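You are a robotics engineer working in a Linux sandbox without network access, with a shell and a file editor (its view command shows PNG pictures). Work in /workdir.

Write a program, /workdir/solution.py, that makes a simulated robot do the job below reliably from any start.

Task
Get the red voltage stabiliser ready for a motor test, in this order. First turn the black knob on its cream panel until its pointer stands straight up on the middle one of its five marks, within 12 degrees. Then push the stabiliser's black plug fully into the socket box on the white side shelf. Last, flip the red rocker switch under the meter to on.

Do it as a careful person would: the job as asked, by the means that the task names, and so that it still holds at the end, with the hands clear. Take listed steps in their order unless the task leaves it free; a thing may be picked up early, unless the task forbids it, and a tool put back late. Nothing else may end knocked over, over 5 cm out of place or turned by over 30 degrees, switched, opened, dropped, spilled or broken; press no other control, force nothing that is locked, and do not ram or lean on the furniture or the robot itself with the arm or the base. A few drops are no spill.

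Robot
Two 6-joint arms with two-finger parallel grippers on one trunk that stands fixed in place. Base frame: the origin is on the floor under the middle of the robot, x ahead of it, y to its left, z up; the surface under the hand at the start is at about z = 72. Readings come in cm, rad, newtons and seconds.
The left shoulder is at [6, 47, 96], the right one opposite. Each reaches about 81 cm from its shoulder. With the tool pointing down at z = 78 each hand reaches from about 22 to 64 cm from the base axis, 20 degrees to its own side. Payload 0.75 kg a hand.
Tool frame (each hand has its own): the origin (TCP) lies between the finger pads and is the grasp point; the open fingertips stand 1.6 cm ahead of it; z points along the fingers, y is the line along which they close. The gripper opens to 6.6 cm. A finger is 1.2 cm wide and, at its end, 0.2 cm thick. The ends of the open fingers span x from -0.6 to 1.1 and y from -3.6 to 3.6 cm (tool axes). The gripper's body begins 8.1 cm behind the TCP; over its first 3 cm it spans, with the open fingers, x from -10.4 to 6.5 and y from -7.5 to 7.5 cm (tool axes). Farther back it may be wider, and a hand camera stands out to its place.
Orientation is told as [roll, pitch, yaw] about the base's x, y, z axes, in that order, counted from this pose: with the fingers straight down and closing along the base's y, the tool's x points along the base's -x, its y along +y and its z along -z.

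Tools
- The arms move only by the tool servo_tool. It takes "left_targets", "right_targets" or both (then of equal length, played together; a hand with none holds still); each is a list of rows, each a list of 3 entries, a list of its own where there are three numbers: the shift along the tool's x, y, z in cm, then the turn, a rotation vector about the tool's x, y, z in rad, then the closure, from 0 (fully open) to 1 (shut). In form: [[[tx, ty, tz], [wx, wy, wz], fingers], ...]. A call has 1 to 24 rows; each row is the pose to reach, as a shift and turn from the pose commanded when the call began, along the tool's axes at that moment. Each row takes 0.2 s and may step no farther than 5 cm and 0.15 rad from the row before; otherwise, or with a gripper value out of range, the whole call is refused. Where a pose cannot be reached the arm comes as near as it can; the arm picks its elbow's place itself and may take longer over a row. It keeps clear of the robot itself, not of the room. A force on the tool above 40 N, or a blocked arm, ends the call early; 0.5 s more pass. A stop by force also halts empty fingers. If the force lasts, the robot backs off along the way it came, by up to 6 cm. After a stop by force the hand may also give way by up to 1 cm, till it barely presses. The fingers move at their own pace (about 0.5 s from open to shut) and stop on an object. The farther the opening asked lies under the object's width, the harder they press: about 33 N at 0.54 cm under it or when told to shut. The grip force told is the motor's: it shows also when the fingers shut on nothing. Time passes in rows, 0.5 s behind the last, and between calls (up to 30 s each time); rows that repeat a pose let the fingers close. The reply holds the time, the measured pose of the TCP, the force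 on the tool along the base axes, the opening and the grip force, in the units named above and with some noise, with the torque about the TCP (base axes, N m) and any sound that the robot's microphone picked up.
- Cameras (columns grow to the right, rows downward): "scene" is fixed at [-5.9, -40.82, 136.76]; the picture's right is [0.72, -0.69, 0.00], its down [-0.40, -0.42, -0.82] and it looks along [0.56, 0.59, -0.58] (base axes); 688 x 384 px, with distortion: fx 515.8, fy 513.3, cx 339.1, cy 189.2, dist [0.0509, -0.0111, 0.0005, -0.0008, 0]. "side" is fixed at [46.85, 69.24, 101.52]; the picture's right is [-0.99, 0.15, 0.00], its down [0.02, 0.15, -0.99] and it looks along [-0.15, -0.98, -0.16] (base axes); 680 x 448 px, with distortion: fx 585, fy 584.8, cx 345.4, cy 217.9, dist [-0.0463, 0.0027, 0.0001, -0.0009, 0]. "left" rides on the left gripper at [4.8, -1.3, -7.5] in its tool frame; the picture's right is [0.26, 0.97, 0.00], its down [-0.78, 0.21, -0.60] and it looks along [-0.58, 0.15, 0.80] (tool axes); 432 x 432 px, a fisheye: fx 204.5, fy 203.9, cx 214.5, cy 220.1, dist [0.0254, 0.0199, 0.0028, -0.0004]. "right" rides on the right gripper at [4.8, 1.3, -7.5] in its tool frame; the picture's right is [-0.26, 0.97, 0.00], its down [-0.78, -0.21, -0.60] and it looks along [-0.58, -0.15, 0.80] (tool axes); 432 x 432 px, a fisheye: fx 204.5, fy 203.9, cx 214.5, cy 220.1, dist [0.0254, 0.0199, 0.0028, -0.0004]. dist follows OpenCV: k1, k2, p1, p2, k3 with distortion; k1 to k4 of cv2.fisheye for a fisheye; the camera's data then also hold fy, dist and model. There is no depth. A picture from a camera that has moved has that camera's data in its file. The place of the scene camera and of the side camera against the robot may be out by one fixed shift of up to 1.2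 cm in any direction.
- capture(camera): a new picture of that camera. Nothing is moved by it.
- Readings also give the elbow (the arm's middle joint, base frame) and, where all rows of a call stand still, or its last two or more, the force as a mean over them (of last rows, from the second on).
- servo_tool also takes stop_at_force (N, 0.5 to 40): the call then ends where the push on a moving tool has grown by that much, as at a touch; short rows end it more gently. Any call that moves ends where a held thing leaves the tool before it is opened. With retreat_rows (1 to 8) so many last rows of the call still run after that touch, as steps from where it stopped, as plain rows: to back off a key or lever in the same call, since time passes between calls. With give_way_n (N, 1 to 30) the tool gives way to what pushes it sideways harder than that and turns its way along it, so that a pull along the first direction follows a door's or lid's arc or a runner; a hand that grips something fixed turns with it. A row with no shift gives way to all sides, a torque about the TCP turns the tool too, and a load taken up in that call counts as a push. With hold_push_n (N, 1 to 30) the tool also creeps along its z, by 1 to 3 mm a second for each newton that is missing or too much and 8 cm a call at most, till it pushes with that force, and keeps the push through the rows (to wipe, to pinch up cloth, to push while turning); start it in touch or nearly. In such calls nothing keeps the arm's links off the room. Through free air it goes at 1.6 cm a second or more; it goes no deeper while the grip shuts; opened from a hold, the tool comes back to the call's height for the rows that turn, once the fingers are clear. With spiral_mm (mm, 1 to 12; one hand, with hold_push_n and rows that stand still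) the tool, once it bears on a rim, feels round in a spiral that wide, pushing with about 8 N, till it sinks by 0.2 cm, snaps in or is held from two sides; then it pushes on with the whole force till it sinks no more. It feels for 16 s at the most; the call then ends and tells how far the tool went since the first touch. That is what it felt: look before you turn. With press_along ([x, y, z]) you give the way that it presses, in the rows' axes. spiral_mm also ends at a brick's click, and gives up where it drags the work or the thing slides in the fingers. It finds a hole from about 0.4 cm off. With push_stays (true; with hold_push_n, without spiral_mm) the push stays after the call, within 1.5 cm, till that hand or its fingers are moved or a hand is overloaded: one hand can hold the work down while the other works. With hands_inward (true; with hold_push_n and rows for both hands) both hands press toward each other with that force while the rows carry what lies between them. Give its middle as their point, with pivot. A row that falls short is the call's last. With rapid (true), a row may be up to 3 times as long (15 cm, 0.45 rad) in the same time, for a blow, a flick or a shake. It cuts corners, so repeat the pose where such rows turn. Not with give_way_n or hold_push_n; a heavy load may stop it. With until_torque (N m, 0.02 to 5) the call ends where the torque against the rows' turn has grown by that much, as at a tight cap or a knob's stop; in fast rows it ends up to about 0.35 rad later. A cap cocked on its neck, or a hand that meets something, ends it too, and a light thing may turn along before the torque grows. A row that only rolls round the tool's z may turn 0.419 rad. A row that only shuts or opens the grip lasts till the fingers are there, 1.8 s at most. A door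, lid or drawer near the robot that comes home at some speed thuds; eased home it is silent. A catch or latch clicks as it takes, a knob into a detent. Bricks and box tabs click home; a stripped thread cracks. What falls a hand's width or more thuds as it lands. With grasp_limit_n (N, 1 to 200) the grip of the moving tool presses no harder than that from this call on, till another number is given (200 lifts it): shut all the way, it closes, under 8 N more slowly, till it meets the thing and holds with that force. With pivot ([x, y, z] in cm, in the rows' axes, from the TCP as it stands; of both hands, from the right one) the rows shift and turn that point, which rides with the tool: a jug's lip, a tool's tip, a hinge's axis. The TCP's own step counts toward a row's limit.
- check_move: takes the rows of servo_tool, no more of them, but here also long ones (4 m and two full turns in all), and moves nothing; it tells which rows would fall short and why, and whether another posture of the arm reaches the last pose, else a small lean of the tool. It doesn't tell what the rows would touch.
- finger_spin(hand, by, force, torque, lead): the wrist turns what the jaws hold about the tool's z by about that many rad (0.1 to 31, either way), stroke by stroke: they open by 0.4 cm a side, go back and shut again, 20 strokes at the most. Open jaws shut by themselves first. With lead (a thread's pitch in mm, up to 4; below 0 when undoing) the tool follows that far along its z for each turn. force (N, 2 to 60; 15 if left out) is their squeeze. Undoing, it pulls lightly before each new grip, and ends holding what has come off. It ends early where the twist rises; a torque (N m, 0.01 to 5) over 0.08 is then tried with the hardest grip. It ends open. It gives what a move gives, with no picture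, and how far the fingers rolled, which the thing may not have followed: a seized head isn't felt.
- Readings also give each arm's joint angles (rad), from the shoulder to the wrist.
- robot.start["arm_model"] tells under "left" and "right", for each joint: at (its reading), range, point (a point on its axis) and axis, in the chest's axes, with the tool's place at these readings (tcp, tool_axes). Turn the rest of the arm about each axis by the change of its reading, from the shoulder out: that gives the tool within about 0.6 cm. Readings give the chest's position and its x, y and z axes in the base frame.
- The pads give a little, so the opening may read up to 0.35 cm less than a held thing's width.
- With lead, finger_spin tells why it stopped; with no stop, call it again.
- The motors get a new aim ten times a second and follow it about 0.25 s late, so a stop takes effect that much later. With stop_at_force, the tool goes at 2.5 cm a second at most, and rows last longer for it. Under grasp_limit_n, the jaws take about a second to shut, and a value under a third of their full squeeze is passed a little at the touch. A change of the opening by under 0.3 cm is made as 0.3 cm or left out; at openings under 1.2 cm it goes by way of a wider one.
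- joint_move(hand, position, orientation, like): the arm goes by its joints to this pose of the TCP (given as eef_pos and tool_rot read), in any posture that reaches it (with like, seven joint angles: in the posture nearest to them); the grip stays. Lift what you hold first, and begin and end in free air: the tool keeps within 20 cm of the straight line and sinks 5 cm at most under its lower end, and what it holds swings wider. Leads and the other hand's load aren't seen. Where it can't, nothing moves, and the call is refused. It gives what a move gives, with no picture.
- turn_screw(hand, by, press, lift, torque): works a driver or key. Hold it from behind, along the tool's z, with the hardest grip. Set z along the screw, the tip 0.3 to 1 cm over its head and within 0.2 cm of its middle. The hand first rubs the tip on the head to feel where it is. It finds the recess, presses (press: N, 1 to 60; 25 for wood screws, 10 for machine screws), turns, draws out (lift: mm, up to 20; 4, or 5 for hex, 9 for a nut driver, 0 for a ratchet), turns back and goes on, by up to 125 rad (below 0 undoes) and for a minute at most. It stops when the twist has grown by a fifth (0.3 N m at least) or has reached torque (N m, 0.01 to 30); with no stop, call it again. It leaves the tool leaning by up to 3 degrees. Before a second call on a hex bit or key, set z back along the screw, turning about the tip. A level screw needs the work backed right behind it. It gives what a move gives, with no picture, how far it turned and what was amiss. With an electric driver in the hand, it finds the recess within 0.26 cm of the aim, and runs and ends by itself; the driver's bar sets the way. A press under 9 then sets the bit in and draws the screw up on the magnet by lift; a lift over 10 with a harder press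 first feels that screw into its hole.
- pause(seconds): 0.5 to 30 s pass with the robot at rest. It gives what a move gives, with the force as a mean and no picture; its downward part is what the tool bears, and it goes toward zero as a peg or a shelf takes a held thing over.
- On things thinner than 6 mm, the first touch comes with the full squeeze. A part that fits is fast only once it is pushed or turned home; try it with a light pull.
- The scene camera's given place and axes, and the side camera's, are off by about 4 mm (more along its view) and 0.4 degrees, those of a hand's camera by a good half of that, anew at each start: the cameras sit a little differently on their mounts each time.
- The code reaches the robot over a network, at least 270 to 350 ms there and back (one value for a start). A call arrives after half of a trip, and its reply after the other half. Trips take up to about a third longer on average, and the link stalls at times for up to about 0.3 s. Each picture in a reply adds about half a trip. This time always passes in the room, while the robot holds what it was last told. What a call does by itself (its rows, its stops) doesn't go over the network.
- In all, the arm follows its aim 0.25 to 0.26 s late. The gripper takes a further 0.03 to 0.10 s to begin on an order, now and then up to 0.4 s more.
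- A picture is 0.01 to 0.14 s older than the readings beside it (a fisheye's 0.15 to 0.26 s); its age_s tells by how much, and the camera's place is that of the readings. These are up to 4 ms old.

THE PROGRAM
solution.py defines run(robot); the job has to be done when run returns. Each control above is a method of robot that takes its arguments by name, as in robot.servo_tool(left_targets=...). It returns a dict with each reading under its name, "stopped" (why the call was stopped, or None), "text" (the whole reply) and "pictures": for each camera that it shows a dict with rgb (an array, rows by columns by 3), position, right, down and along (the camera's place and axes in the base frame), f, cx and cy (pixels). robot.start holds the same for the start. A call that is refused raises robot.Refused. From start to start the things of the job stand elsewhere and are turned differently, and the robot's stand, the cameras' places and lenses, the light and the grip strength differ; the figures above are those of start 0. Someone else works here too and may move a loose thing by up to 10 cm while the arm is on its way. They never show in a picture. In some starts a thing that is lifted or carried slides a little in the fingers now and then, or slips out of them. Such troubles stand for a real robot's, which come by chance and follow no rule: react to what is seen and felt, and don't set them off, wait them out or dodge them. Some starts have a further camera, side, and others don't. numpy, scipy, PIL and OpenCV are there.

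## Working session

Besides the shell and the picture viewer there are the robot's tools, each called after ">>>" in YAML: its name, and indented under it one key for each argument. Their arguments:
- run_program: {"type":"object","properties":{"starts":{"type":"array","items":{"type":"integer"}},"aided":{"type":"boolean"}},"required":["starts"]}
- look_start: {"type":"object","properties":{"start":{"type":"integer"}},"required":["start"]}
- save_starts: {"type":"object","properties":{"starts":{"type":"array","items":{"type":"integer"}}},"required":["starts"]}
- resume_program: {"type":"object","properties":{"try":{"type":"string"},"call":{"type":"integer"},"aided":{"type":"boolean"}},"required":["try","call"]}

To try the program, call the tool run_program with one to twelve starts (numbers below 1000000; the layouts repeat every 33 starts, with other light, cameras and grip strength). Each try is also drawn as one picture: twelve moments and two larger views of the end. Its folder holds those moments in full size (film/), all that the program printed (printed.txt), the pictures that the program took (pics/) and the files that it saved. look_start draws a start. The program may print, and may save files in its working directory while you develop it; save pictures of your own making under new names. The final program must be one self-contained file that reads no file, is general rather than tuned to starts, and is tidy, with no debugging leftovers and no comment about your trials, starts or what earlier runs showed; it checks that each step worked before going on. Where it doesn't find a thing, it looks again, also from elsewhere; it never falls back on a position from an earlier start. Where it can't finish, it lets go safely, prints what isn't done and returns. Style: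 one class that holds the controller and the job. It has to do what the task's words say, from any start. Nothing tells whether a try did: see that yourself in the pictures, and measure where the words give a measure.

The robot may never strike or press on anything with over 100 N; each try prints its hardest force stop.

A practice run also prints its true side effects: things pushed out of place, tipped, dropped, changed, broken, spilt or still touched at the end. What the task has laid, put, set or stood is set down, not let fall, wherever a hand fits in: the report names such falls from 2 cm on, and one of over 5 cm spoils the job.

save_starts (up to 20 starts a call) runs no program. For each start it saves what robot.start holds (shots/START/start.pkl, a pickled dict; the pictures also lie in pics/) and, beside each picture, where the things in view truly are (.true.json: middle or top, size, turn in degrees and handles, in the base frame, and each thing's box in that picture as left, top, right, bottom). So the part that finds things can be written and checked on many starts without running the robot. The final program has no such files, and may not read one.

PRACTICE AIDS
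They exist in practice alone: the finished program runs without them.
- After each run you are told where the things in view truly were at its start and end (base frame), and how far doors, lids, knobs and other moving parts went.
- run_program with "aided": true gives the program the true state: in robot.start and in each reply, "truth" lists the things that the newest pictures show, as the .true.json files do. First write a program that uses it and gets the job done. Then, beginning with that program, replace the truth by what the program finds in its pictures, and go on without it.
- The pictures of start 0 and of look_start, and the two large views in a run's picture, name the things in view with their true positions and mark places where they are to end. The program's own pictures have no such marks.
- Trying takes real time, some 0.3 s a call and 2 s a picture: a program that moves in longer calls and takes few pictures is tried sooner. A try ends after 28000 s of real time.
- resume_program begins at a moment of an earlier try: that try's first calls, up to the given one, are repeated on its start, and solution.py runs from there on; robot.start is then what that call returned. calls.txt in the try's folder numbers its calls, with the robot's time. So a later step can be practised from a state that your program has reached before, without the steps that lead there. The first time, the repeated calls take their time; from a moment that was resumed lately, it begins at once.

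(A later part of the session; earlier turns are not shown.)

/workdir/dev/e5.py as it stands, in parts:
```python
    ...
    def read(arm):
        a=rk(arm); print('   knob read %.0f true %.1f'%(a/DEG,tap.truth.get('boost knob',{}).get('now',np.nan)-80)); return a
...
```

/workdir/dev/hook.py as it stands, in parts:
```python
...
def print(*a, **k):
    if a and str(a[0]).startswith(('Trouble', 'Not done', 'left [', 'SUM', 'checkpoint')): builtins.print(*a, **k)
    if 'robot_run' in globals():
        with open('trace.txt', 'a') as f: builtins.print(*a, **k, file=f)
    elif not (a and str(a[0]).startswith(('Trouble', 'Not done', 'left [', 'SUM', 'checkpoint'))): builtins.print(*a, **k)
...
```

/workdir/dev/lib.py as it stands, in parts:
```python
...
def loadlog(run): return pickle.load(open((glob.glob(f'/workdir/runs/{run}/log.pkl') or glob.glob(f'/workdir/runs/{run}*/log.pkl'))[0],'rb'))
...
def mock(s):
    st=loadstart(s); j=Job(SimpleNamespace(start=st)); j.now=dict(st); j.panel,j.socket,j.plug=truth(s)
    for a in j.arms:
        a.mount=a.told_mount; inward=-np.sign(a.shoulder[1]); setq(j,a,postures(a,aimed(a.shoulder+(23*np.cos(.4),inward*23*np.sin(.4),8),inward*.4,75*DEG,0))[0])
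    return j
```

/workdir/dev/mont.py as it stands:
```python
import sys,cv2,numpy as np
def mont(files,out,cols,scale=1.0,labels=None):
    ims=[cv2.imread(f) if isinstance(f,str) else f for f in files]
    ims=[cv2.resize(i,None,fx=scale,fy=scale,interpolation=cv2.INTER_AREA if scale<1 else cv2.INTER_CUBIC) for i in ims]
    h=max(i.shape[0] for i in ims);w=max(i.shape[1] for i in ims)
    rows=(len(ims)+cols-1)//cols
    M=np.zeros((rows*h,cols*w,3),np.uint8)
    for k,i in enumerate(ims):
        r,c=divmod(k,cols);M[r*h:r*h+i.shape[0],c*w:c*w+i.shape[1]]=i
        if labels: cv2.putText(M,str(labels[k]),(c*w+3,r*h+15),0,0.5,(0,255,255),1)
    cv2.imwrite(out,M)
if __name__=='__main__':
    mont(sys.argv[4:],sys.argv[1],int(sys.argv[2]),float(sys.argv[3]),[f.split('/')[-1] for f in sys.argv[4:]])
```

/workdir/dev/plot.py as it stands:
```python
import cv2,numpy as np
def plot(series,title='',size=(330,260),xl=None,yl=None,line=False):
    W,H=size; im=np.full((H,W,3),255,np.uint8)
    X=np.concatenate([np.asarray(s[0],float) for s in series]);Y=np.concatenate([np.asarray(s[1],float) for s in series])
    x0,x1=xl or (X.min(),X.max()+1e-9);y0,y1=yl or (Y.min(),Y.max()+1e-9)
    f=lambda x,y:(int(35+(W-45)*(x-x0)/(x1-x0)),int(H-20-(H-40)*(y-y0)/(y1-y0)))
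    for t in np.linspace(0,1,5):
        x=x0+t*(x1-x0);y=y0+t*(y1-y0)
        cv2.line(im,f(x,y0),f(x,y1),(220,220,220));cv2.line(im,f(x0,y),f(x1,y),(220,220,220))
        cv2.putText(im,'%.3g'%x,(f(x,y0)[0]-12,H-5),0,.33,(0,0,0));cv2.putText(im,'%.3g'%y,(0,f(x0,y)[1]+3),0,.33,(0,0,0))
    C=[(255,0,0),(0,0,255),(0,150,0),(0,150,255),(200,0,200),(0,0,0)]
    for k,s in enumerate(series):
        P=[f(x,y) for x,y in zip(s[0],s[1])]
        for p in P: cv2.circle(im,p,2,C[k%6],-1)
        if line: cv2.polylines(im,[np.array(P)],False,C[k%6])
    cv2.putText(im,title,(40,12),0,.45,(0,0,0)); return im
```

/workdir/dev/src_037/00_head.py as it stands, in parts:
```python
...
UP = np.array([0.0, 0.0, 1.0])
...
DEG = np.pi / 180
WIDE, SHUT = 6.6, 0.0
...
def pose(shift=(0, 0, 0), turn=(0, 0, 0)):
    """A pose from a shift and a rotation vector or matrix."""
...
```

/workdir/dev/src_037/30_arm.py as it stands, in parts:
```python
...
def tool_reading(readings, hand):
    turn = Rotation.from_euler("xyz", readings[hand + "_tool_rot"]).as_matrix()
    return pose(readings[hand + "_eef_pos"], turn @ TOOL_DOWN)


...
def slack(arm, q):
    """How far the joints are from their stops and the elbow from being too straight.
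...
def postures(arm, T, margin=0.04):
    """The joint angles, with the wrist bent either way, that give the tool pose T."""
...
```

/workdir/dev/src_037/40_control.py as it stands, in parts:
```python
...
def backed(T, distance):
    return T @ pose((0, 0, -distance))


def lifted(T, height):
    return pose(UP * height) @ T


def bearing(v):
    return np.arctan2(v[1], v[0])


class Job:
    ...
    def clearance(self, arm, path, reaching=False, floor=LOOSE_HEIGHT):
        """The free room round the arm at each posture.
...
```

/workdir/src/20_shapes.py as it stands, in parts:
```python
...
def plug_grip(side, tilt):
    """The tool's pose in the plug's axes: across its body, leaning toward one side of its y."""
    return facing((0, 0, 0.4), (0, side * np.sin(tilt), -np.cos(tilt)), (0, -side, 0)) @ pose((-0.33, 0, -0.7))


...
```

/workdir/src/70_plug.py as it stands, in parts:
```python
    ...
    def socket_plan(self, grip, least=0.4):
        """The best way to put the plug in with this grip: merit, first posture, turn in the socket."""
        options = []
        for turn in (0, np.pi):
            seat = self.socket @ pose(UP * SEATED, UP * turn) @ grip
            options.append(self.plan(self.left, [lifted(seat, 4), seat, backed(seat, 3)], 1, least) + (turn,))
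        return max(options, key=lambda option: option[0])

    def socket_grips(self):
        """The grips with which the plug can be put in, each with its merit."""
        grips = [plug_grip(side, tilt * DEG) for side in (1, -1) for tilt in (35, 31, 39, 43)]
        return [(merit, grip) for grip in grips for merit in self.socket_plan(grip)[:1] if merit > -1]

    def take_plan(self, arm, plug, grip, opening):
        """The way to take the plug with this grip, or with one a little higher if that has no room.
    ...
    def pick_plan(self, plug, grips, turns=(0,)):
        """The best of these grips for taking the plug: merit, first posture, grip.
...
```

```bash
cd /workdir && cat src/20_shapes.py
```

```text
# ---------------------------------------------------------------------------- the things
# A shape gives its outline as seen from `eye`, both in the thing's own axes.
# Panel: origin on the bench under its middle, x to the viewer's right, y up, z out of it.
# Socket: origin between its holes, x along them, z up.
# Plug: origin in the middle of its body, x along its two pins, the cord toward -y, z up.

CASE = (-10.75, 0, -29.5), (10.75, 17.2, 0)
KNOB = np.array([4.25, 7.6, 0.0])
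ROCKER = np.array([-7.37, 3.69, 0.0])
ROCKER_ON = np.array([0.0, 0.8, 0.0])
LAMP = np.array([-3.76, 3.99, 0.09])
PLUG_HALF = np.array([1.7, 1.34, 1.17])
PIN_X, PIN_END, SEATED = 1.06, 2.8, 1.3
FINGERTIP = np.array([-0.13, 0.0, 1.6])
BENCH, SHELF, SOCKET_TOP, LOOSE_HEIGHT = 72.0, 69.0, 73.4, 4.3
CARRY_HEIGHT = SOCKET_TOP + PIN_END + 1.5

# Boxes in the socket's axes: the pipe beside it; its plate, its box, the shelf and the bench.
BENCH_EDGE = -10.0
PIPE = (7.1, -0.8, -9), (9.1, 1.4, 150)
FURNITURE = [((-4.2, -4.2, -5), (4.2, 4.2, 0)), ((-4.8, -4.8, -5), (4.8, 4.8, -1)),
             ((-7.3, -30, -7), (7, 30, SHELF - SOCKET_TOP)),
             ((-150, -150, -7), (BENCH_EDGE, 30, BENCH - SOCKET_TOP))]


def rod(eye, axis, centre, radii, stations):
    """The two sides of a round rod that runs along one axis, with these radii at these stations."""
    across = [(axis + 1) % 3, (axis + 2) % 3]
    way = np.asarray(centre, float) - eye[across]
    far = np.linalg.norm(way)
    if far < 1.2 * np.max(radii):
        return np.zeros((0, 7))
    rows = np.zeros((2, len(stations), 7))
    for side, row in zip((-1, 1), rows):
        t = np.arctan2(way[1], way[0]) + side * (np.pi / 2 + np.arcsin(np.mean(radii) / far))
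        row[:, axis], row[:, 6] = stations, EDGE
        row[:, across] = centre + np.outer(radii, (np.cos(t), np.sin(t)))
        row[:, 3:6] = unit(row[-1, :3] - row[0, :3])
    return rows.reshape(-1, 7)


def rounded_box(half, radii):
    """Points on the round corners of a box."""
    corner = half - radii + radii * unit([p for p in itertools.product(range(4), repeat=3) if max(p) == 3])
    return np.vstack([corner * signs for signs in itertools.product((-1, 1), repeat=3)])


def silhouette(eye, points, count):
    """The outline of the hull of these points."""
    local = apply(inv(facing(eye, -eye, (0.3, 0.5, 0.8))), points)
    flat = local[:, :2] / local[:, 2:]
    hull = cv2.convexHull(np.float32(flat), returnPoints=False)[:, 0]
    hull = np.r_[hull, hull[0]]
    way = np.r_[0, np.cumsum(np.linalg.norm(np.diff(flat[hull], axis=0), axis=1))]
    stations = (np.arange(3 * count) + 0.5) * way[-1] / (3 * count)
    triples = np.column_stack([np.interp(stations, way, column) for column in points[hull].T]).reshape(count, 3, 3)
    return np.column_stack([triples[:, 1], unit(triples[:, 2] - triples[:, 0]), np.full(count, EDGE)])


def unhidden(eye, outline, middle, half):
    """What shows of an outline behind a box."""
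    toward = outline[:, None, :3] + np.linspace(0, 5, 21)[:, None] * unit(eye - outline[:, :3])[:, None]
    return outline[(np.abs(toward - middle) - half).max(2).min(1) > 0]


def raised(eye, outline, height):
    """The outline of a boss: as it is on the viewer's side, at this height on the other."""
    rows = outline.copy()
    outward = np.column_stack([-rows[:, 4], rows[:, 3]])
    rows[((eye[:2] - rows[:, :2]) * outward).sum(1) < 0, 2] = height
    return rows


def panel_shape(eye):
    return np.vstack([
        raised(eye, frame(-5.26, 11.11, 0, 6.86, 5.69, STEP, 0.8), 0.41),
        frame(-5.26, 11.11, 0.39, 6.28, 5.11, STEP, 0.75, bright_inside=True),
        raised(eye, frame(*ROCKER, 1.42, 2.06, STEP, 0.65), 0.55),
        ring(*LAMP, 0.54, EDGE, 8),
        raised(eye, ring(*KNOB, 1.85, STEP, 24), 1.35),
        path([(-10.49, 2, 0), (-10.49, 16.93, 0), (10.43, 16.93, 0), (10.43, 1.5, 0)], EDGE, 1.3),
        path([(-8, 0.73, 0), (10, 0.73, 0)], STEP, 1.3)])


SOCKET_PLATE = frame(0, 0, 0, 8.39, 8.39, EDGE, 0.8)
SOCKET_FACE = np.vstack([ring(0, 0, 0, 2.47, LINE, 32)] + [ring(x, 0, 0, 0.2, STEP, 8) for x in (-PIN_X, PIN_X)])


def socket_shape(eye):
    return np.vstack([raised(eye, SOCKET_PLATE, -0.16), SOCKET_FACE])


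PLUG_BODY = rounded_box(PLUG_HALF, np.array([0.6, 0.6, 0.36]))
SLEEVE_END = np.array([(0.41 * np.sin(t), -3.15, 0.41 * np.cos(t), np.cos(t), 0, -np.sin(t), EDGE)
                       for t in (-0.7, -0.25, 0.25, 0.7)])


def plug_shape(eye):
    sleeve = np.vstack([rod(eye, 1, (0, 0), np.linspace(0.6, 0.41, 6), np.linspace(-1.45, -3.05, 6)), SLEEVE_END])
    pins = np.vstack([rod(eye, 2, (x, 0), 0.175, np.linspace(-1.4, -2.65, 5)) for x in (-PIN_X, PIN_X)]
                     + [(x + d, 0.15 * np.sign(eye[1]), -PIN_END, 1, 0, 0, EDGE)
                        for x in (-PIN_X, PIN_X) for d in (-0.04, 0.04)])
    body = np.vstack([silhouette(eye, PLUG_BODY, 44), unhidden(eye, pins, 0, PLUG_HALF)])
    return np.vstack([unhidden(eye, body, (0, -2.9, 0), (0.4, 1.45, 0.4)), unhidden(eye, sleeve, 0, PLUG_HALF)])


def finger_shape(eye):
    """The open fingers, in the tool's axes."""
    lines = [[(0.86, 3.3, 1.6), (-0.13, 3.3, 1.6), (-2.53, 3.95, -5.22)],
             [(-1.71, 4.0, -5.58), (0.22, 3.49, -0.15), (1.05, 3.88, -4.3)],
             [(0.86, 3.3, 1.6), (1.85, 3.92, -3.79)], [(0.84, 3.55, 1.6), (1.91, 5.63, -3.6)],
             [(-1.71, 4.0, -5.58), (1.37, 4.04, -5.59)]]
    return np.vstack([path(np.multiply(line, (1, side, 1)), EDGE) for line in lines for side in (-1, 1)])


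def finger_edges(opening):
    """Points along the fingers' edges, in the tool's axes."""
    lines = [((0.86, 0, 1.6), (1.85, 0.6, -3.8)), ((-0.13, 0, 1.6), (-2.5, 0.65, -5.2)),
             ((0.86, 0.25, 1.6), (1.9, 2.3, -3.6)), ((-0.13, 0.25, 1.6), (-1.9, 2.3, -3.6))]
    points = np.vstack([np.linspace(a, b, 12) for a, b in lines]) + (0, opening / 2, 0)
    return np.vstack([points, points * (1, -1, 1)])


def hide_fingers(view, tool, opening):
    corners = np.array([(1.1, 0.3, 1.75), (1, -0.12, 1.75), (-0.3, -0.12, 1.75), (-2.8, 0.5, -5.2),
                        (-2.2, 0.5, -8), (2.9, 0.5, -8), (3.1, 2.4, -5.4), (2.1, 2.4, -3.6)])
    for side in (-1, 1):
        hide(view, apply(tool, (corners + (0, opening / 2, 0)) * (1, side, 1)))
    view.free[385:] = 0


def upright_panel(x, y, heading):
    out = np.array([np.cos(heading), np.sin(heading), 0])
    return facing((x, y, BENCH), out, np.cross(UP, out))


def find_case(views):
    """The panel's pose, roughly, from the red of the stabiliser's case in the pictures."""
    low, high = np.array(CASE)
    grid = (np.array(list(itertools.product(range(5), repeat=2))) + 0.5) / 5
    points, normals, areas = [], [], []
    for axis, end in ((0, 0), (0, 1), (1, 1), (2, 0), (2, 1)):
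        points.append(low + np.insert(grid, axis, end, 1) * (high - low))
        normals.append(np.tile(np.eye(3)[axis] * (2 * end - 1), (len(grid), 1)))
        areas.append(np.full(len(grid), np.delete(high - low, axis).prod()))
    points, normals, areas = np.vstack(points), np.vstack(normals), np.concatenate(areas)
    is_front = normals[:, 2] > 0
    reds = []
    for view in views:
        r, g, b = np.moveaxis(cv2.GaussianBlur(view.rgb, (0, 0), 1.5), -1, 0)
        red = (r - 2 * g + b) / (r + g + b + 30)
        red = np.clip((red - np.median(red[view.free > 0]) - 0.03) / 0.04, 0, 1) * (r > b)
        reds.append(cv2.GaussianBlur(np.float32(red - 0.25) * view.free, (0, 0), 2))

    def score(places):
        frames = np.array([upright_panel(x, y, heading) for x, y, heading in places])
        world = points @ frames[:, :3, :3].transpose(0, 2, 1) + frames[:, None, :3, 3]
        outward = normals @ frames[:, :3, :3].transpose(0, 2, 1)
        total = 0
        for view, red in zip(views, reds):
            eye = view.place[:3, 3]
            nearness = np.linalg.norm(eye - (50, 0, BENCH)) / np.linalg.norm(eye - world, axis=-1)
            shown = np.maximum((unit(eye - world) * outward).sum(-1), 0) * areas * nearness ** 2
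            seen = sample(red, project(view, apply(inv(view.place), world)))
            total = total + (shown * np.where(is_front, -np.maximum(seen, 0), seen)).sum(1)
        return total

    random = np.random.default_rng(0)
    places = np.array([(x, y, np.arctan2(-y, -x) + turn * DEG) for x in range(20, 80, 4)
                       for y in range(-60, 61, 4) for turn in (-20, 0, 20)])
    for scale in (1, 0.6, 0.35, 0.2):
        best = places[score(places).argmax()]
        places = np.vstack([best, best + scale * random.normal(size=(200, 3)) * (3, 3, 0.1)])
    return upright_panel(*best)


def scan(view, shape, stances, region, spread, keep=8):
    """Search a picture for a thing that rests in one of these stances (poses over the origin).

    `region` tells which world points come into question. Gives (fit, pose) pairs, best first.
    """
    height, (rows, columns) = stances[0][2, 3], view.free.shape
    tiles = np.array([(u, v) for v in range(24, rows, 48) for u in range(24, columns, 48)], float)
    found = []
    for pixel, point in zip(tiles, on_level(view, tiles, height)):
        u, v = np.int32(pixel)
        if region(point) and view.free[v - 24:v + 24, u - 24:u + 24].mean() > 0.25:
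            found += search(view, shape, [pose(point - UP * height) @ T for T in stances], 24, 2)
    fits = []
    for _, T, pixel in sorted(found, key=lambda item: -item[0])[:2 * keep]:
        T = pose(on_level(view, pixel, height)[0], T[:3, :3])
        T, fit, shown = refine(view, shape, T, spread, reaches=(3, 2, 2, 1.5, 1.5))
        fits.append((fit * min(shown + 0.2, 1), T))
    return sorted(fits, key=lambda item: -item[0])[:keep]


def agreed(findings, chance):
    """Rank the poses found in several pictures by how far their fits, together, beat chance."""
    ranked = []
    for fit, T in sorted(itertools.chain(*findings), key=lambda item: -item[0]):
        support = [max([other - chance for other, U in found if gap(T, U)[0] < 3.5] + [0]) for found in findings]
        ranked.append((sum(support) + 0.5 * fit, T))
    poses = []
    for _, T in sorted(ranked, key=lambda item: -item[0]):
        if all(gap(T, U)[0] > 3.5 for U in poses):
            poses.append(T)
    return poses


def pointer_angle(view, panel):
    """How far clockwise from straight up the knob points, or None where that doesn't show.

    The pointer is a white stroke on one half of a dark bar whose long edges may glint.
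    """
    def ridge(across, width):
        return (1 - (across / width) ** 2 / 2) * np.exp(-(across / width) ** 2 / 4)

    face = np.array([(x, y, 2.15) for x, y in itertools.product(np.arange(-20, 21) * 0.08, repeat=2)
                     if np.hypot(x, y) < 1.6])
    pixels = project(view, apply(inv(view.place) @ panel, KNOB + face))
    if sample(view.free, pixels).mean() < 0.9:
        return None
    seen = sample(view.light, pixels)
    seen = seen - np.median(seen)
    fits = []
    for angle, aside in itertools.product(np.arange(-110, 111, 2) * DEG, np.linspace(-0.12, 0.12, 5)):
        across, along, _ = apply(pose((aside, 0, 0), UP * angle), face).T
        parts = [ridge(across, 0.11) * np.clip((along - 0.4) / 0.3, 0, 1),
                 ridge(across - 0.29, 0.09), ridge(across + 0.29, 0.09)]
        weights, rest = nnls(np.column_stack(parts), seen)
        fits.append((seen @ seen - rest ** 2, angle, weights[0]))
    score, angle, white = max(fits)
    rival = max(other for other, turn, _ in fits if abs(turn - angle) > 25 * DEG)
    return angle if white > 1 and score > 1.3 * rival else None


def lamp_lit(view, panel):
    """Whether the pilot lamp outshines the panel round it, or None where it doesn't show."""
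    seen = inv(view.place) @ panel
    lamp, beside = [project(view, apply(seen, ring(*LAMP, radius, EDGE, 16)[:, :3])) for radius in (0.25, 1.3)]
    if sample(view.free, lamp).min() < 1:
        return None
    return np.median(sample(view.rgb, lamp)[:, 0]) > 0.95 * np.median(sample(view.rgb, beside)[:, 0])


def knob_grip(panel, pitch, roll):
    """The tool's pose on the knob: pitched down, then rolled anticlockwise about the knob's axis."""
    lean = facing((0, 0, 1.3), (0, -np.sin(pitch), -np.cos(pitch)), (0, -1, 0))
    return panel @ pose(KNOB, UP * roll) @ lean @ pose((-0.33, 0, -1))


def plug_grip(side, tilt):
    """The tool's pose in the plug's axes: across its body, leaning toward one side of its y."""
    return facing((0, 0, 0.4), (0, side * np.sin(tilt), -np.cos(tilt)), (0, -side, 0)) @ pose((-0.33, 0, -0.7))


def sleeve_grip(side, tilt, roll):
    """Like plug_grip, but on the cord's sleeve, for a plug whose body has no room beside it."""
    lean = facing((0, -2.2 if side > 0 else -2.9, 0), (0, side * np.sin(tilt), -np.cos(tilt)), (0, -side, 0))
    return pose(turn=(0, roll, 0)) @ lean @ pose((-0.36, 0, -1))


def hide_plug(view, plug):
    corners = np.array(list(itertools.product((-1, 1), repeat=3)))
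    boxes = [((0, 0, 0), PLUG_HALF + 0.1), ((0, -3, 0), (0.6, 2, 0.6))]
    for middle, half in boxes + [((x, 0, -2), (0.27, 0.27, 1.05)) for x in (-PIN_X, PIN_X)]:
        pixels = project(view, apply(inv(view.place) @ plug, middle + corners * half))
        cv2.fillConvexPoly(view.free, cv2.convexHull(np.int32(np.round(pixels))), 0)


def rocker_touch(panel, pitch, turn, height):
    """The tool's pose with its shut fingertips this far out from the rocker's upper half."""
    lean = facing((0, 0, 0), (0, -np.sin(pitch), -np.cos(pitch)), (0, -1, 0))
    return panel @ pose(ROCKER + ROCKER_ON + UP * height, (0, turn, 0)) @ lean @ pose(-FINGERTIP)
```

```bash
cd /workdir && cat > dev/i1.py <<'EOF'
exec(open('dev/lib.py').read())
L=loadlog(sys.argv[1]); C=[l for l in L if 'call' in l]
for k in map(int,sys.argv[2:]):
    l=C[k]; p=C[k-1]['rep']
    j=k-1
    while 'left_joint angles' not in C[j]['rep']: j-=1
    T=tool_reading(C[j]['rep'],'left'); print(k,'from',T[:3,3],np.array(C[j]['rep']['left_joint angles']),'to',np.array(l['rep']['left_joint angles']))
    for r in l['kw'].get('left_targets',[]):
        U=T@pose(r[0],r[1]); print('    ',U[:3,3].round(1),'az%.0f tilt%.0f'%(bearing(U[:3,2])/DEG,np.arccos(-U[2,2])/DEG))
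    print(l['rep']['text'][:600])
EOF
python dev/i1.py 039_start314 120 121 122; ls runs/039_start314 runs/039_start314/film; cat dev/g2.py
```

```text
120 from [27.7  24.85 78.67] [0.37 0.36 0.   2.41 1.25 0.75 1.97] to [0.46 0.45 0.   2.21 0.89 0.93 0.02]
     [27.8 24.7 78. ] az-108 tilt40
     [27.7 24.5 78. ] az-109 tilt40
     [27.6 24.3 78. ] az-110 tilt40
     [27.6 24.1 78.1] az-111 tilt40
     [27.5 24.  78.1] az-112 tilt40
     [27.5 23.8 78.1] az-113 tilt40
     [27.4 23.6 78.1] az-114 tilt41
     [27.4 23.5 78.2] az-115 tilt41
     [27.3 23.3 78.2] az-116 tilt41
     [27.2 23.2 78.2] az-118 tilt41
     [27.2 23.  78.2] az-119 tilt41
     [27.1 22.9 78.2] az-120 tilt41
     [27.  22.8 78.2] az-121 tilt41
     [27.  22.7 78.3] az-122 tilt41
     [26.9 22.5 78.3] az-123 tilt41
     [26.9 22.4 78.3] az-124 tilt41
     [26.8 22.3 78.3] az-125 tilt41
     [26.7 22.2 78.3] az-126 tilt41
     [26.7 22.1 78.3] az-128 tilt41
     [26.6 22.  78.3] az-129 tilt41
     [26.6 21.9 78.3] az-130 tilt40
     [26.5 21.9 78.3] az-131 tilt40
     [26.4 21.8 78.3] az-132 tilt40
     [26.4 21.7 78.3] az-133 tilt40
clock: 410.9
left_eef_pos: [26.42, 22.99, 78.61]
left_tool_rot: [-0.431, 0.571, 0.142]
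left_contact_force: [2.0, 1.1, 0.8]
left_ft_torque: [-0.17, -0.06, 0.55]
left_opening: 3.3
left_grasp_force: 32.9
left_joint angles: [0.459, 0.449, 0.0, 2.21, 0.89, 0.93, 0.017]
left_elbow: [22.5, 38.81, 120.4]
right_eef_pos: [26.79, -38.22, 103.71]
right_tool_rot: [-0.012, -0.259, 0.4]
right_contact_force: [0.6, -0.4, -1.0]
right_ft_torque: [0.0, 0.01, 0.01]
right_opening: 6.6
right_grasp_force: 0.0
right_joint angles: [0.414, -0.616, 0.0, 2.217, -0.016, 1.285, 0.017]
right_elbow: [-5.39, -52.0, 123.9]
left
121 from [26.42 22.99 78.61] [0.46 0.45 0.   2.21 0.89 0.93 0.02] to [ 0.46  0.47  0.    2.2   0.84  0.95 -0.13]
     [26.7 22.7 78.8] az-132 tilt40
     [26.6 22.6 78.8] az-133 tilt40
     [26.6 22.5 78.8] az-134 tilt40
     [26.5 22.4 78.8] az-136 tilt40
     [26.5 22.3 78.9] az-137 tilt39
     [26.5 22.2 78.9] az-138 tilt39
     [26.4 22.1 78.9] az-139 tilt39
     [26.4 22.  78.9] az-140 tilt39
     [26.4 21.9 78.9] az-141 tilt39
     [26.4 21.9 78.9] az-143 tilt39
     [26.3 21.8 78.9] az-144 tilt39
     [26.3 21.7 78.9] az-145 tilt38
     [26.3 21.6 78.9] az-146 tilt38
     [26.3 21.6 78.9] az-148 tilt38
     [26.3 21.5 78.9] az-149 tilt38
     [26.2 21.5 79. ] az-150 tilt38
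     [26.2 21.4 79. ] az-151 tilt37
     [26.2 21.3 79. ] az-153 tilt37
     [26.2 21.3 79. ] az-154 tilt37
     [26.2 21.2 79. ] az-155 tilt37
     [26.2 21.2 79. ] az-156 tilt36
     [26.3 21.1 79. ] az-158 tilt36
     [26.3 21.1 79. ] az-159 tilt36
     [26.3 21.  79. ] az-160 tilt36
clock: 419.4
left_eef_pos: [25.97, 23.68, 78.09]
left_tool_rot: [-0.49, 0.524, -0.052]
left_contact_force: [6.8, -3.3, -2.7]
left_ft_torque: [0.01, 0.07, 0.0]
left_opening: 3.3
left_grasp_force: 33.1
left_joint angles: [0.457, 0.469, 0.0, 2.197, 0.84, 0.953, -0.131]
left_elbow: [23.01, 38.7, 119.98]
right_eef_pos: [26.8, -38.22, 103.71]
right_tool_rot: [-0.012, -0.259, 0.4]
right_contact_force: [-0.4, 1.3, -0.6]
right_ft_torque: [0.01, -0.03, 0.04]
right_opening: 6.6
right_grasp_force: 0.0
right_joint angles: [0.414, -0.616, 0.0, 2.217, -0.016, 1.285, 0.017]
right_elbow: [-5.39, -52.0, 123.9]

122 from [25.97 23.68 78.09] [ 0.46  0.47  0.    2.2   0.84  0.95 -0.13] to [ 0.62  0.52  0.    1.97  0.53  1.12 -2.29]
     [26.2 23.3 78.3] az-137 tilt40
     [26.2 23.2 78.3] az-138 tilt40
     [26.2 23.1 78.3] az-139 tilt40
     [26.2 23.  78.4] az-140 tilt40
     [26.2 22.9 78.4] az-141 tilt39
     [26.2 22.8 78.4] az-142 tilt39
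     [26.2 22.7 78.5] az-143 tilt39
     [26.2 22.5 78.5] az-144 tilt39
     [26.2 22.4 78.5] az-146 tilt39
     [26.2 22.3 78.5] az-147 tilt39
     [26.1 22.2 78.6] az-148 tilt38
     [26.1 22.1 78.6] az-149 tilt38
     [26.1 22.  78.6] az-150 tilt38
     [26.2 22.  78.7] az-151 tilt38
     [26.2 21.9 78.7] az-152 tilt38
     [26.2 21.8 78.7] az-154 tilt37
     [26.2 21.7 78.8] az-155 tilt37
     [26.2 21.6 78.8] az-156 tilt37
     [26.2 21.5 78.8] az-157 tilt37
     [26.2 21.4 78.8] az-158 tilt36
     [26.2 21.3 78.9] az-160 tilt36
     [26.3 21.2 78.9] az-161 tilt36
     [26.3 21.2 78.9] az-162 tilt36
     [26.3 21.1 79. ] az-163 tilt35
clock: 431.3
left_eef_pos: [26.15, 21.49, 79.04]
left_tool_rot: [-0.193, -0.585, -2.51]
left_contact_force: [-7.7, 8.2, 1.9]
left_ft_torque: [-0.01, -0.14, 0.29]
left_opening: 3.33
left_grasp_force: 32.4
left_joint angles: [0.621, 0.515, 0.0, 1.97, 0.525, 1.122, -2.293]
left_elbow: [22.21, 35.4, 119.22]
right_eef_pos: [26.8, -38.21, 103.71]
right_tool_rot: [-0.012, -0.259, 0.4]
right_contact_force: [0.6, 1.1, -0.1]
right_ft_torque: [0.0, 0.02, 0.02]
right_opening: 6.6
right_grasp_force: 0.1
right_joint angles: [0.414, -0.616, 0.0, 2.217, -0.016, 1.285, 0.017]
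right_elbow: [-5.39, -52.0, 123.9]
runs/039_start314:
calls.txt
film
film.png
log.pkl
pics
printed.txt
solution.py
trace.txt

runs/039_start314/film:
00_0s.png
01_28s.png
02_47s.png
03_72s.png
04_99s.png
05_148s.png
06_201s.png
07_280s.png
08_365s.png
09_448s.png
10_535s.png
11_668s.png
exec(open('dev/lib.py').read())
L=loadlog(sys.argv[1]); C=[l for l in L if 'call' in l]
ims=[]
for k in map(int,sys.argv[2:]):
    l=C[k]
    for n,p in l['rep']['pictures'].items():
        im=np.clip(np.asarray(p['rgb'])[...,::-1]*1.4,0,255).astype(np.uint8); im=cv2.resize(im,(432,432)) ; cv2.putText(im,'%d %s'%(k,n),(3,13),0,.45,(255,255,0)); ims.append(im)
mont(ims,'dev/m.png',3)
```

```bash
cd /workdir && cat > dev/i2.py <<'EOF'
exec(open('dev/lib.py').read())
for s in (map(int,sys.argv[1:]) if sys.argv[1:] else range(33)):
    j=mock(s); 
    out=[]
    for side in (1,-1):
        for tilt in (12,19,25,31,35,39,43):
            g=plug_grip(side,tilt*DEG); ms=j.socket_plan(g)[0]
            mp=max(j.take_plan(j.left,j.plug,pose(turn=UP*t*DEG)@g,WIDE)[0]-.04*abs(t) for t in (0,9,-9))
            out.append('%4.1f/%4.1f'%(max(mp,-9),max(ms,-9)) if min(mp,ms)>-9 else ('   -/%4.1f'%max(ms,-9) if ms>-9 else '%4.1f/-   '%mp if mp>-9 else '   -/-   '))
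        out.append('|')
    m=j.pick_plan(j.plug,j.socket_grips(),(0,9,-9))[0]
    print('%2d'%s,j.plug[:2,3].round(0),'%4.0f'%(bearing(j.plug[:3,0])/DEG),j.socket[:2,3].round(0),'%4.1f'%max(m,-9),' '.join(out))
EOF
python dev/i2.py
```

```text
 0 [39.  3.] -127 [57.  6.]  1.8  2.0/-     1.9/-     1.9/-     1.8/-0.0  1.3/ 1.0  1.1/ 1.7  1.0/ 0.8 |    -/-       -/-       -/-       -/-0.0    -/ 1.0    -/ 1.7    -/ 0.8 |
 1 [41. -7.] -155 [54. 10.]  1.5    -/-       -/-     0.0/-     1.6/ 0.6  1.9/ 0.9  1.6/ 0.6  1.2/-0.1 |    -/-       -/-       -/-       -/ 0.6    -/ 0.9    -/ 0.6    -/-0.1 |
 2 [32.  1.]   61 [46. 20.]  1.4  0.7/-       -/-       -/-       -/ 0.3    -/ 0.8    -/ 1.3    -/ 1.3 |  1.9/-     1.9/-     1.8/-     1.7/ 0.3  1.6/ 0.8  1.0/ 1.3 -0.0/ 1.3 |
 3 [38. -2.]  123 [61. 10.] -9.0    -/-       -/-       -/-       -/-0.3    -/ 0.6    -/ 1.5    -/ 1.3 |    -/-       -/-       -/-       -/-0.3    -/ 0.6    -/ 1.5    -/ 1.3 |
 4 [36.  7.]  -10 [57.  6.]  2.2  1.8/-     1.1/-     0.4/-       -/ 0.0    -/ 1.0    -/ 1.7    -/ 0.8 |  1.9/-     1.8/-     1.7/-     1.6/ 0.0  1.6/ 1.0  1.5/ 1.7  1.5/ 0.8 |
 5 [ 37. -14.] -158 [54. 10.]  1.3    -/-       -/-       -/-       -/ 0.6  0.9/ 0.9  1.3/ 0.6  0.9/-0.1 |    -/-       -/-       -/-       -/ 0.6    -/ 0.9    -/ 0.6    -/-0.1 |
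 6 [40. -6.]  175 [57. 13.]  1.7    -/-       -/-     0.8/-     1.2/ 0.5  1.4/ 1.1  1.5/ 1.1  1.6/ 0.6 |    -/-       -/-       -/-       -/ 0.5    -/ 1.1    -/ 1.1    -/ 0.6 |
 7 [30. -3.]  148 [54. 10.]  1.4  1.9/-     1.8/-     1.8/-     1.7/ 0.6  1.7/ 0.9  1.6/ 0.6  1.6/-0.1 |    -/-       -/-       -/-       -/ 0.6    -/ 0.9    -/ 0.6    -/-0.1 |
 8 [44. -3.] -135 [54. 10.]  1.5    -/-       -/-     0.4/-     1.9/ 0.6  1.9/ 0.9  1.3/ 0.6  1.1/-0.1 |    -/-       -/-       -/-       -/ 0.6    -/ 0.9    -/ 0.6    -/-0.1 |
 9 [ 38. -11.] -159 [57.  6.]  2.2    -/-       -/-       -/-     0.9/ 0.0  1.3/ 1.0  1.6/ 1.7  1.1/ 0.8 |    -/-       -/-       -/-       -/ 0.0    -/ 1.0    -/ 1.7    -/ 0.8 |
10 [39. -4.]   17 [54. 10.]  1.5    -/-       -/-       -/-       -/ 0.6    -/ 0.9    -/ 0.6    -/-0.1 |    -/-     1.5/-     1.9/-     1.8/ 0.6  1.8/ 0.9  1.5/ 0.6  1.2/-0.1 |
11 [35.  0.]  111 [54. 10.]  1.4  1.0/-     0.7/-     0.5/-     0.3/ 0.6  0.1/ 0.9    -/ 0.6    -/-0.1 |  1.6/-     1.6/-     1.6/-     1.6/ 0.6  1.5/ 0.9  1.4/ 0.6  1.4/-0.1 |
12 [32. -3.] -158 [54. 10.]  1.0  2.0/-     2.0/-     2.0/-     1.7/ 0.6  0.9/ 0.9  0.4/ 0.6  0.3/-0.1 |    -/-       -/-       -/-       -/ 0.6    -/ 0.9    -/ 0.6    -/-0.1 |
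13 [32. -3.]  135 [61. 10.]  2.1  1.4/-     1.5/-     1.5/-     1.6/-0.3  1.6/ 0.7  1.5/ 1.5  1.5/ 1.3 |  0.3/-       -/-       -/-       -/-0.3    -/ 0.7    -/ 1.5    -/ 1.3 |
14 [ 36. -14.] -139 [50.  6.]  1.0    -/-       -/-       -/-       -/ 0.6  0.7/ 0.7  1.0/ 0.3  1.2/-0.9 |    -/-       -/-       -/-       -/ 0.6    -/ 0.7    -/ 0.3    -/-0.9 |
15 [39. -2.]   15 [57. 13.]  1.7    -/-       -/-       -/-       -/ 0.5    -/ 1.1    -/ 1.1    -/ 0.6 |  1.3/-     1.9/-     1.9/-     1.8/ 0.5  1.7/ 1.1  1.5/ 1.1  1.3/ 0.6 |
16 [35.  6.]  144 [54. 10.]  1.4  1.9/-     1.8/-     1.8/-     1.7/ 0.6  1.7/ 0.9  1.7/ 0.6  1.6/-0.1 |  1.9/-     1.8/-     1.5/-     1.3/ 0.6  1.1/ 0.9  0.9/ 0.6  0.6/-0.1 |
17 [28. 26.]   75 [31. 40.] -9.0  1.9/-     1.5/-     0.2/-       -/ 0.3    -/ 0.7    -/ 0.2    -/-    |  1.1/-    -0.7/-       -/-       -/ 0.3    -/ 0.7    -/ 0.2    -/-    |
18 [31. -9.]   14 [54. 10.]  1.5    -/-       -/-       -/-       -/ 0.6    -/ 0.9    -/ 0.6    -/-0.1 |    -/-     1.3/-     1.9/-     1.9/ 0.6  1.8/ 0.9  1.3/ 0.6  1.1/-0.1 |
19 [29. -3.]  153 [46. 20.]  1.9  1.9/-     1.8/-     1.8/-     1.7/ 0.3  1.7/ 0.8  1.6/ 1.3  1.6/ 1.3 |    -/-       -/-       -/-       -/ 0.3    -/ 0.8    -/ 1.3    -/ 1.3 |
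20 [ 33. -13.]    9 [54. 10.]  1.4    -/-       -/-       -/-       -/ 0.6    -/ 0.9    -/ 0.6    -/-0.1 |    -/-       -/-     0.4/-     1.2/ 0.6  1.5/ 0.9  1.7/ 0.6  1.6/-0.1 |
21 [29. -2.]   -5 [57.  6.]  2.1    -/-       -/-       -/-       -/-0.0    -/ 1.0    -/ 1.7    -/ 0.8 |  1.9/-     1.9/-     1.8/-     1.7/-0.0  1.6/ 1.0  1.5/ 1.7  1.4/ 0.8 |
22 [42.  6.]   26 [57. 13.]  1.5    -/-       -/-       -/-       -/ 0.5    -/ 1.1    -/ 1.2    -/ 0.6 |  2.0/-     1.9/-     1.9/-     1.7/ 0.5  1.2/ 1.1  1.1/ 1.2  1.0/ 0.6 |
23 [37. -4.]  -75 [54. 10.]  0.8    -/-       -/-       -/-     0.4/ 0.6  0.4/ 0.9  0.5/ 0.6  0.5/-0.1 |    -/-       -/-       -/-       -/ 0.6    -/ 0.9    -/ 0.6    -/-0.1 |
24 [33.  2.]  121 [57.  6.]  2.0  1.9/-     1.9/-     1.8/-     1.6/-0.0  1.5/ 1.0  1.4/ 1.7  1.3/ 0.8 |  1.9/-     1.9/-     1.8/-     1.6/-0.0  1.5/ 1.0  1.3/ 1.7  0.3/ 0.8 |
25 [33.  1.]  164 [54.  3.]  2.1  1.9/-     1.8/-     1.8/-     1.7/ 0.2  1.6/ 1.2  1.6/ 1.5  1.5/ 0.5 |  0.8/-       -/-       -/-       -/ 0.2    -/ 1.2    -/ 1.5    -/ 0.5 |
26 [32. -7.]  178 [54. 10.]  1.4  0.9/-     1.5/-     1.9/-     1.8/ 0.6  1.7/ 0.9  1.6/ 0.6  1.5/-0.1 |    -/-       -/-       -/-       -/ 0.6    -/ 0.9    -/ 0.6    -/-0.1 |
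27 [32.  3.]  110 [54.  3.]  1.7  1.9/-     1.8/-     1.5/-     1.4/ 0.2  1.3/ 1.2  1.1/ 1.5  0.9/ 0.5 |  1.9/-     1.8/-     1.8/-     1.7/ 0.2  1.7/ 1.2  1.2/ 1.5  0.2/ 0.5 |
28 [37. -5.]    2 [54. 10.]  1.4    -/-       -/-       -/-       -/ 0.6    -/ 0.9    -/ 0.6    -/-0.1 |  0.9/-     1.5/-     1.8/-     1.8/ 0.6  1.7/ 0.9  1.6/ 0.6  1.5/-0.1 |
29 [ 35. -12.] -103 [54. 10.]  0.4    -/-       -/-       -/-       -/ 0.6    -/ 0.9  0.2/ 0.6  0.4/-0.1 |    -/-       -/-       -/-       -/ 0.6    -/ 0.9    -/ 0.6    -/-0.1 |
30 [42. -4.] -138 [54. 10.]  1.5    -/-    -0.6/-     1.5/-     1.9/ 0.6  1.9/ 0.9  1.3/ 0.6  1.0/-0.1 |    -/-       -/-       -/-       -/ 0.6    -/ 0.9    -/ 0.6    -/-0.1 |
31 [32.  3.]   65 [54. 10.]  1.2  1.2/-       -/-       -/-       -/ 0.6    -/ 0.9    -/ 0.6    -/-0.1 |  1.9/-     1.9/-     1.8/-     1.6/ 0.6  1.2/ 0.9  0.3/ 0.6    -/-0.1 |
32 [32. -1.]   94 [57. 13.]  0.9  0.8/-       -/-       -/-       -/ 0.5    -/ 1.1    -/ 1.2    -/ 0.6 |  1.9/-     1.8/-     1.8/-     1.2/ 0.5  0.4/ 1.1 -0.2/ 1.2    -/ 0.6 |
```

```bash
cd /workdir && cat > dev/i3.py <<'EOF'
exec(open('dev/lib.py').read())
j=mock(17); a=j.left
print(a.limits.T, a.crook, j.panel[:3,3], bearing(j.panel[:3,2])/DEG, j.socket[:3,3], bearing(j.socket[:3,0])/DEG, j.plug[:3,3])
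for side in (1,-1):
  for tilt in (25,31,35):
    for t in (0,-9,9,-18,18):
        T=j.plug@pose(turn=UP*t*DEG)@plug_grip(side,tilt*DEG)
        s='side %d tilt %d turn %d az %.0f:'%(side,tilt,t,bearing(T[:3,2])/DEG)
        for nm,U in (('at',T),('back5',backed(T,5)),('up5',lifted(T,5))):
            Q=[q for q in postures(a,U,-9) if abs(q[3])<2.6 or True]
            Q=sorted(Q,key=lambda q:-slack(a,q))[:1]
            s+=' %s '%nm+' '.join('%s sl%.2f cl%.1f'%(q.round(1),slack(a,q),j.clearance(a,q,True,2.8)[0]) for q in Q)
        print(s)
EOF
python dev/i3.py
```

```text
[[-3.05 -1.82  0.03 -3.05 -1.83 -3.05]
 [ 3.05  1.22  3.11  3.05  2.2   3.05]] 0.1961518535849358 [40.61 16.53 72.  ] -175.0 [31.  40.  73.4] 90.0 [27.63 25.86 74.85]
side 1 tilt 25 turn 0 az 165: at [-0.7  0.5  2.  -0.2  1.   2.9] sl0.18 cl2.4 back5 [-0.6  0.5  1.9 -0.2  1.2  2.9] sl0.20 cl0.5 up5 [-0.7  0.4  2.  -0.2  1.2  2.8] sl0.21 cl2.4
side 1 tilt 25 turn -9 az 156: at [-0.7  0.5  2.  -0.1  1.   3. ] sl0.10 cl2.8 back5 [-0.7  0.5  1.9 -0.1  1.2  2.9] sl0.11 cl1.0 up5 [-0.7  0.4  2.  -0.1  1.2  2.9] sl0.12 cl2.8
side 1 tilt 25 turn 9 az 174: at [-0.6  0.5  2.  -0.3  1.   2.8] sl0.26 cl2.2 back5 [-0.6  0.5  1.9 -0.2  1.2  2.8] sl0.28 cl0.2 up5 [-0.6  0.4  2.  -0.2  1.1  2.8] sl0.30 cl2.3
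side 1 tilt 25 turn -18 az 147: at [-0.7  0.6  2.  -0.1  1.1  3. ] sl0.02 cl2.4 back5 [-0.7  0.5  1.9 -0.1  1.2  3. ] sl0.02 cl0.5 up5 [-0.7  0.4  2.  -0.1  1.2  3. ] sl0.03 cl2.4
side 1 tilt 25 turn 18 az -177: at [-0.6  0.5  2.  -0.3  1.   2.7] sl0.33 cl2.1 back5 [-0.6  0.4  2.  -0.3  1.1  2.7] sl0.37 cl0.3 up5 [-0.6  0.4  2.  -0.3  1.1  2.7] sl0.38 cl2.4
side 1 tilt 31 turn 0 az 165: at [-0.6  0.6  1.9 -0.2  1.1  2.9] sl0.16 cl0.8 back5 [-0.6  0.5  1.8 -0.2  1.3  2.9] sl0.18 cl-0.5 up5 [-0.6  0.5  1.9 -0.2  1.3  2.9] sl0.19 cl1.9
side 1 tilt 31 turn -9 az 156: at [-0.7  0.6  1.9 -0.1  1.2  3. ] sl0.08 cl1.3 back5 [-0.7  0.6  1.8 -0.1  1.3  3. ] sl0.10 cl-0.3 up5 [-0.7  0.5  1.9 -0.1  1.3  3. ] sl0.10 cl2.3
side 1 tilt 31 turn 9 az 174: at [-0.6  0.6  1.9 -0.3  1.1  2.8] sl0.23 cl0.4 back5 [-0.6  0.5  1.8 -0.2  1.3  2.8] sl0.25 cl-0.8 up5 [-0.6  0.5  1.9 -0.3  1.2  2.8] sl0.26 cl1.7
side 1 tilt 31 turn -18 az 147: at [-0.7  0.6  1.9 -0.1  1.2  3. ] sl0.01 cl1.6 back5 [-0.7  0.6  1.8 -0.1  1.4  3. ] sl0.02 cl-0.5 up5 [-0.7  0.5  1.9 -0.1  1.3  3. ] sl0.02 cl1.6
side 1 tilt 31 turn 18 az -177: at [-0.6  0.6  2.  -0.3  1.1  2.8] sl0.29 cl0.3 back5 [-0.5  0.5  1.9 -0.3  1.2  2.7] sl0.32 cl-0.7 up5 [-0.6  0.4  2.  -0.3  1.2  2.7] sl0.34 cl1.8
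side 1 tilt 35 turn 0 az 165: at [-0.6  0.6  1.9 -0.2  1.2  2.9] sl0.15 cl-0.4 back5 [-0.6  0.6  1.7 -0.2  1.4  2.9] sl0.16 cl-1.1 up5 [-0.6  0.5  1.9 -0.2  1.3  2.9] sl0.17 cl1.6
side 1 tilt 35 turn -9 az 156: at [-0.7  0.7  1.8 -0.2  1.3  3. ] sl0.08 cl0.2 back5 [-0.7  0.6  1.7 -0.1  1.4  3. ] sl0.09 cl-1.1 up5 [-0.7  0.5  1.8 -0.1  1.4  3. ] sl0.10 cl1.7
side 1 tilt 35 turn 9 az 174: at [-0.6  0.6  1.9 -0.3  1.2  2.8] sl0.21 cl-0.8 back5 [-0.6  0.6  1.8 -0.3  1.3  2.8] sl0.24 cl-1.5 up5 [-0.6  0.5  1.9 -0.3  1.3  2.8] sl0.25 cl1.4
side 1 tilt 35 turn -18 az 147: at [-0.7  0.7  1.8 -0.1  1.3  3. ] sl0.01 cl0.9 back5 [-0.7  0.6  1.7 -0.1  1.4  3. ] sl0.01 cl-1.2 up5 [-0.7  0.5  1.8 -0.1  1.4  3. ] sl0.02 cl1.1
side 1 tilt 35 turn 18 az -177: at [-0.6  0.6  1.9  2.8 -1.1 -0.4] sl0.28 cl-0.9 back5 [-0.5  0.6  1.8 -0.3  1.3  2.8] sl0.30 cl-1.2 up5 [-0.6  0.5  1.9 -0.3  1.3  2.7] sl0.32 cl1.4
side -1 tilt 25 turn 0 az -15: at [-1.   0.3  2.5  1.8  0.3 -2.4] sl0.56 cl0.3 back5 [-1.   0.1  2.6  1.1  0.3 -1.8] sl0.51 cl0.3 up5 [-1.   0.1  2.5  1.   0.3 -1.7] sl0.56 cl1.4
side -1 tilt 25 turn -9 az -24: at [-0.9  0.3  2.6 -1.  -0.2  0.6] sl0.53 cl0.5 back5 [-1.   0.1  2.6  1.3  0.2 -1.7] sl0.47 cl0.3 up5 [-0.9  0.1  2.6  1.1  0.2 -1.5] sl0.54 cl1.6
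side -1 tilt 25 turn 9 az -6: at [-1.   0.3  2.5  1.5  0.3 -2.3] sl0.59 cl0.2 back5 [-1.1  0.1  2.6  1.   0.4 -1.9] sl0.55 cl0.3 up5 [-1.   0.1  2.5  1.   0.4 -1.8] sl0.60 cl1.4
side -1 tilt 25 turn -18 az -33: at [-0.8  0.3  2.6 -0.6 -0.2  0.4] sl0.52 cl0.3 back5 [-0.9  0.   2.7  1.4  0.1 -1.6] sl0.45 cl0.4 up5 [-0.8  0.1  2.6  1.   0.1 -1.3] sl0.52 cl1.9
side -1 tilt 25 turn 18 az 3: at [-1.   0.3  2.5  1.3  0.4 -2.3] sl0.63 cl0.4 back5 [-1.1  0.1  2.5  0.9  0.5 -2. ] sl0.60 cl0.3 up5 [-1.   0.1  2.5  0.9  0.5 -1.9] sl0.64 cl1.5
side -1 tilt 31 turn 0 az -15: at [-1.   0.3  2.6 -1.1 -0.4  0.4] sl0.51 cl-0.3 back5 [-1.1  0.1  2.7  1.6  0.4 -2.3] sl0.44 cl-0.9 up5 [-1.   0.1  2.6  1.5  0.4 -2.2] sl0.51 cl0.4
side -1 tilt 31 turn -9 az -24: at [-0.9  0.3  2.6 -0.8 -0.4  0.3] sl0.48 cl-0.1 back5 [-1.   0.1  2.7  1.9  0.3 -2.4] sl0.40 cl-0.9 up5 [-0.9  0.1  2.6  1.8  0.3 -2.2] sl0.47 cl0.6
side -1 tilt 31 turn 9 az -6: at [-1.1  0.3  2.6 -1.4 -0.4  0.5] sl0.55 cl-0.4 back5 [-1.2  0.1  2.6  1.3  0.5 -2.3] sl0.50 cl-0.9 up5 [-1.1  0.1  2.6  1.3  0.4 -2.2] sl0.55 cl0.3
side -1 tilt 31 turn -18 az -33: at [-0.9  0.3  2.7 -0.4 -0.4  0.1] sl0.45 cl-0.4 back5 [-0.9  0.1  2.7  2.3  0.2 -2.6] sl0.36 cl-0.9 up5 [-0.9  0.1  2.7  2.2  0.2 -2.4] sl0.45 cl0.9
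side -1 tilt 31 turn 18 az 3: at [-1.1  0.4  2.5 -1.6 -0.5  0.6] sl0.61 cl-0.2 back5 [-1.2  0.2  2.5  1.2  0.6 -2.3] sl0.57 cl-0.9 up5 [-1.1  0.2  2.5  1.2  0.5 -2.2] sl0.60 cl0.4
side -1 tilt 35 turn 0 az -15: at [-1.   0.4  2.6 -1.  -0.5  0.2] sl0.48 cl-0.7 back5 [-1.2  0.1  2.7  1.8  0.5 -2.6] sl0.41 cl-1.7 up5 [-1.   0.1  2.6  1.7  0.4 -2.4] sl0.48 cl-0.3
side -1 tilt 35 turn -9 az -24: at [-1.   0.4  2.7 -0.7 -0.5  0.1] sl0.45 cl-0.6 back5 [-1.1  0.1  2.8 -1.  -0.4  0.4] sl0.35 cl-1.7 up5 [-1.   0.1  2.7  2.   0.3 -2.5] sl0.44 cl-0.1
side -1 tilt 35 turn 9 az -6: at [-1.1  0.4  2.6 -1.3 -0.5  0.3] sl0.53 cl-0.7 back5 [-1.2  0.2  2.6  1.5  0.5 -2.5] sl0.47 cl-1.7 up5 [-1.1  0.1  2.6  1.5  0.5 -2.4] sl0.53 cl-0.3
side -1 tilt 35 turn -18 az -33: at [-0.9  0.3  2.7 -0.4 -0.5  0.1] sl0.42 cl-0.9 back5 [-0.9  0.1  2.8 -0.6 -0.4  0.3] sl0.31 cl-1.7 up5 [-0.9  0.1  2.7 -0.7 -0.3  0.4] sl0.41 cl0.4
side -1 tilt 35 turn 18 az 3: at [-1.1  0.4  2.5 -1.5 -0.6  0.4] sl0.59 cl-0.6 back5 [-1.3  0.2  2.6  1.3  0.6 -2.5] sl0.55 cl-1.7 up5 [-1.1  0.2  2.5  1.3  0.6 -2.3] sl0.58 cl-0.2
```

>>> look_start:
  start: 17

```text
clock: 0.0
left_eef_pos: [23.41, 34.7, 102.01]
left_tool_rot: [0.004, 0.007, 0.0]
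left_contact_force: [-0.9, -0.3, 0.4]
left_ft_torque: [0.04, 0.01, -0.03]
left_opening: 6.59
left_grasp_force: 0.0
left_joint angles: [0.614, -0.473, 0.0, 2.159, 0.002, 1.463, 0.613]
left_elbow: [-0.8, 51.8, 125.4]
right_eef_pos: [28.84, 1.76, 91.72]
right_tool_rot: [-0.014, 0.005, 0.002]
right_contact_force: [0.3, 0.6, -0.8]
right_ft_torque: [-0.01, 0.0, 0.02]
right_opening: 6.59
right_grasp_force: 0.0
right_joint angles: [1.133, 0.721, 0.0, 0.946, 0.0, 1.491, 1.129]
right_elbow: [16.31, -25.0, 114.61]
chest position: [0.01, -0.0, 96.0]
chest axes: [[1.0, 0.0, 0.0], [0.0, 1.0, 0.0], [0.0, 0.0, 1.0]]
pictures: runs/040_start17/pics/000_scene.png, runs/040_start17/pics/000_right.png, runs/040_start17/pics/000_left.png, runs/040_start17/pics/000_side.png
```

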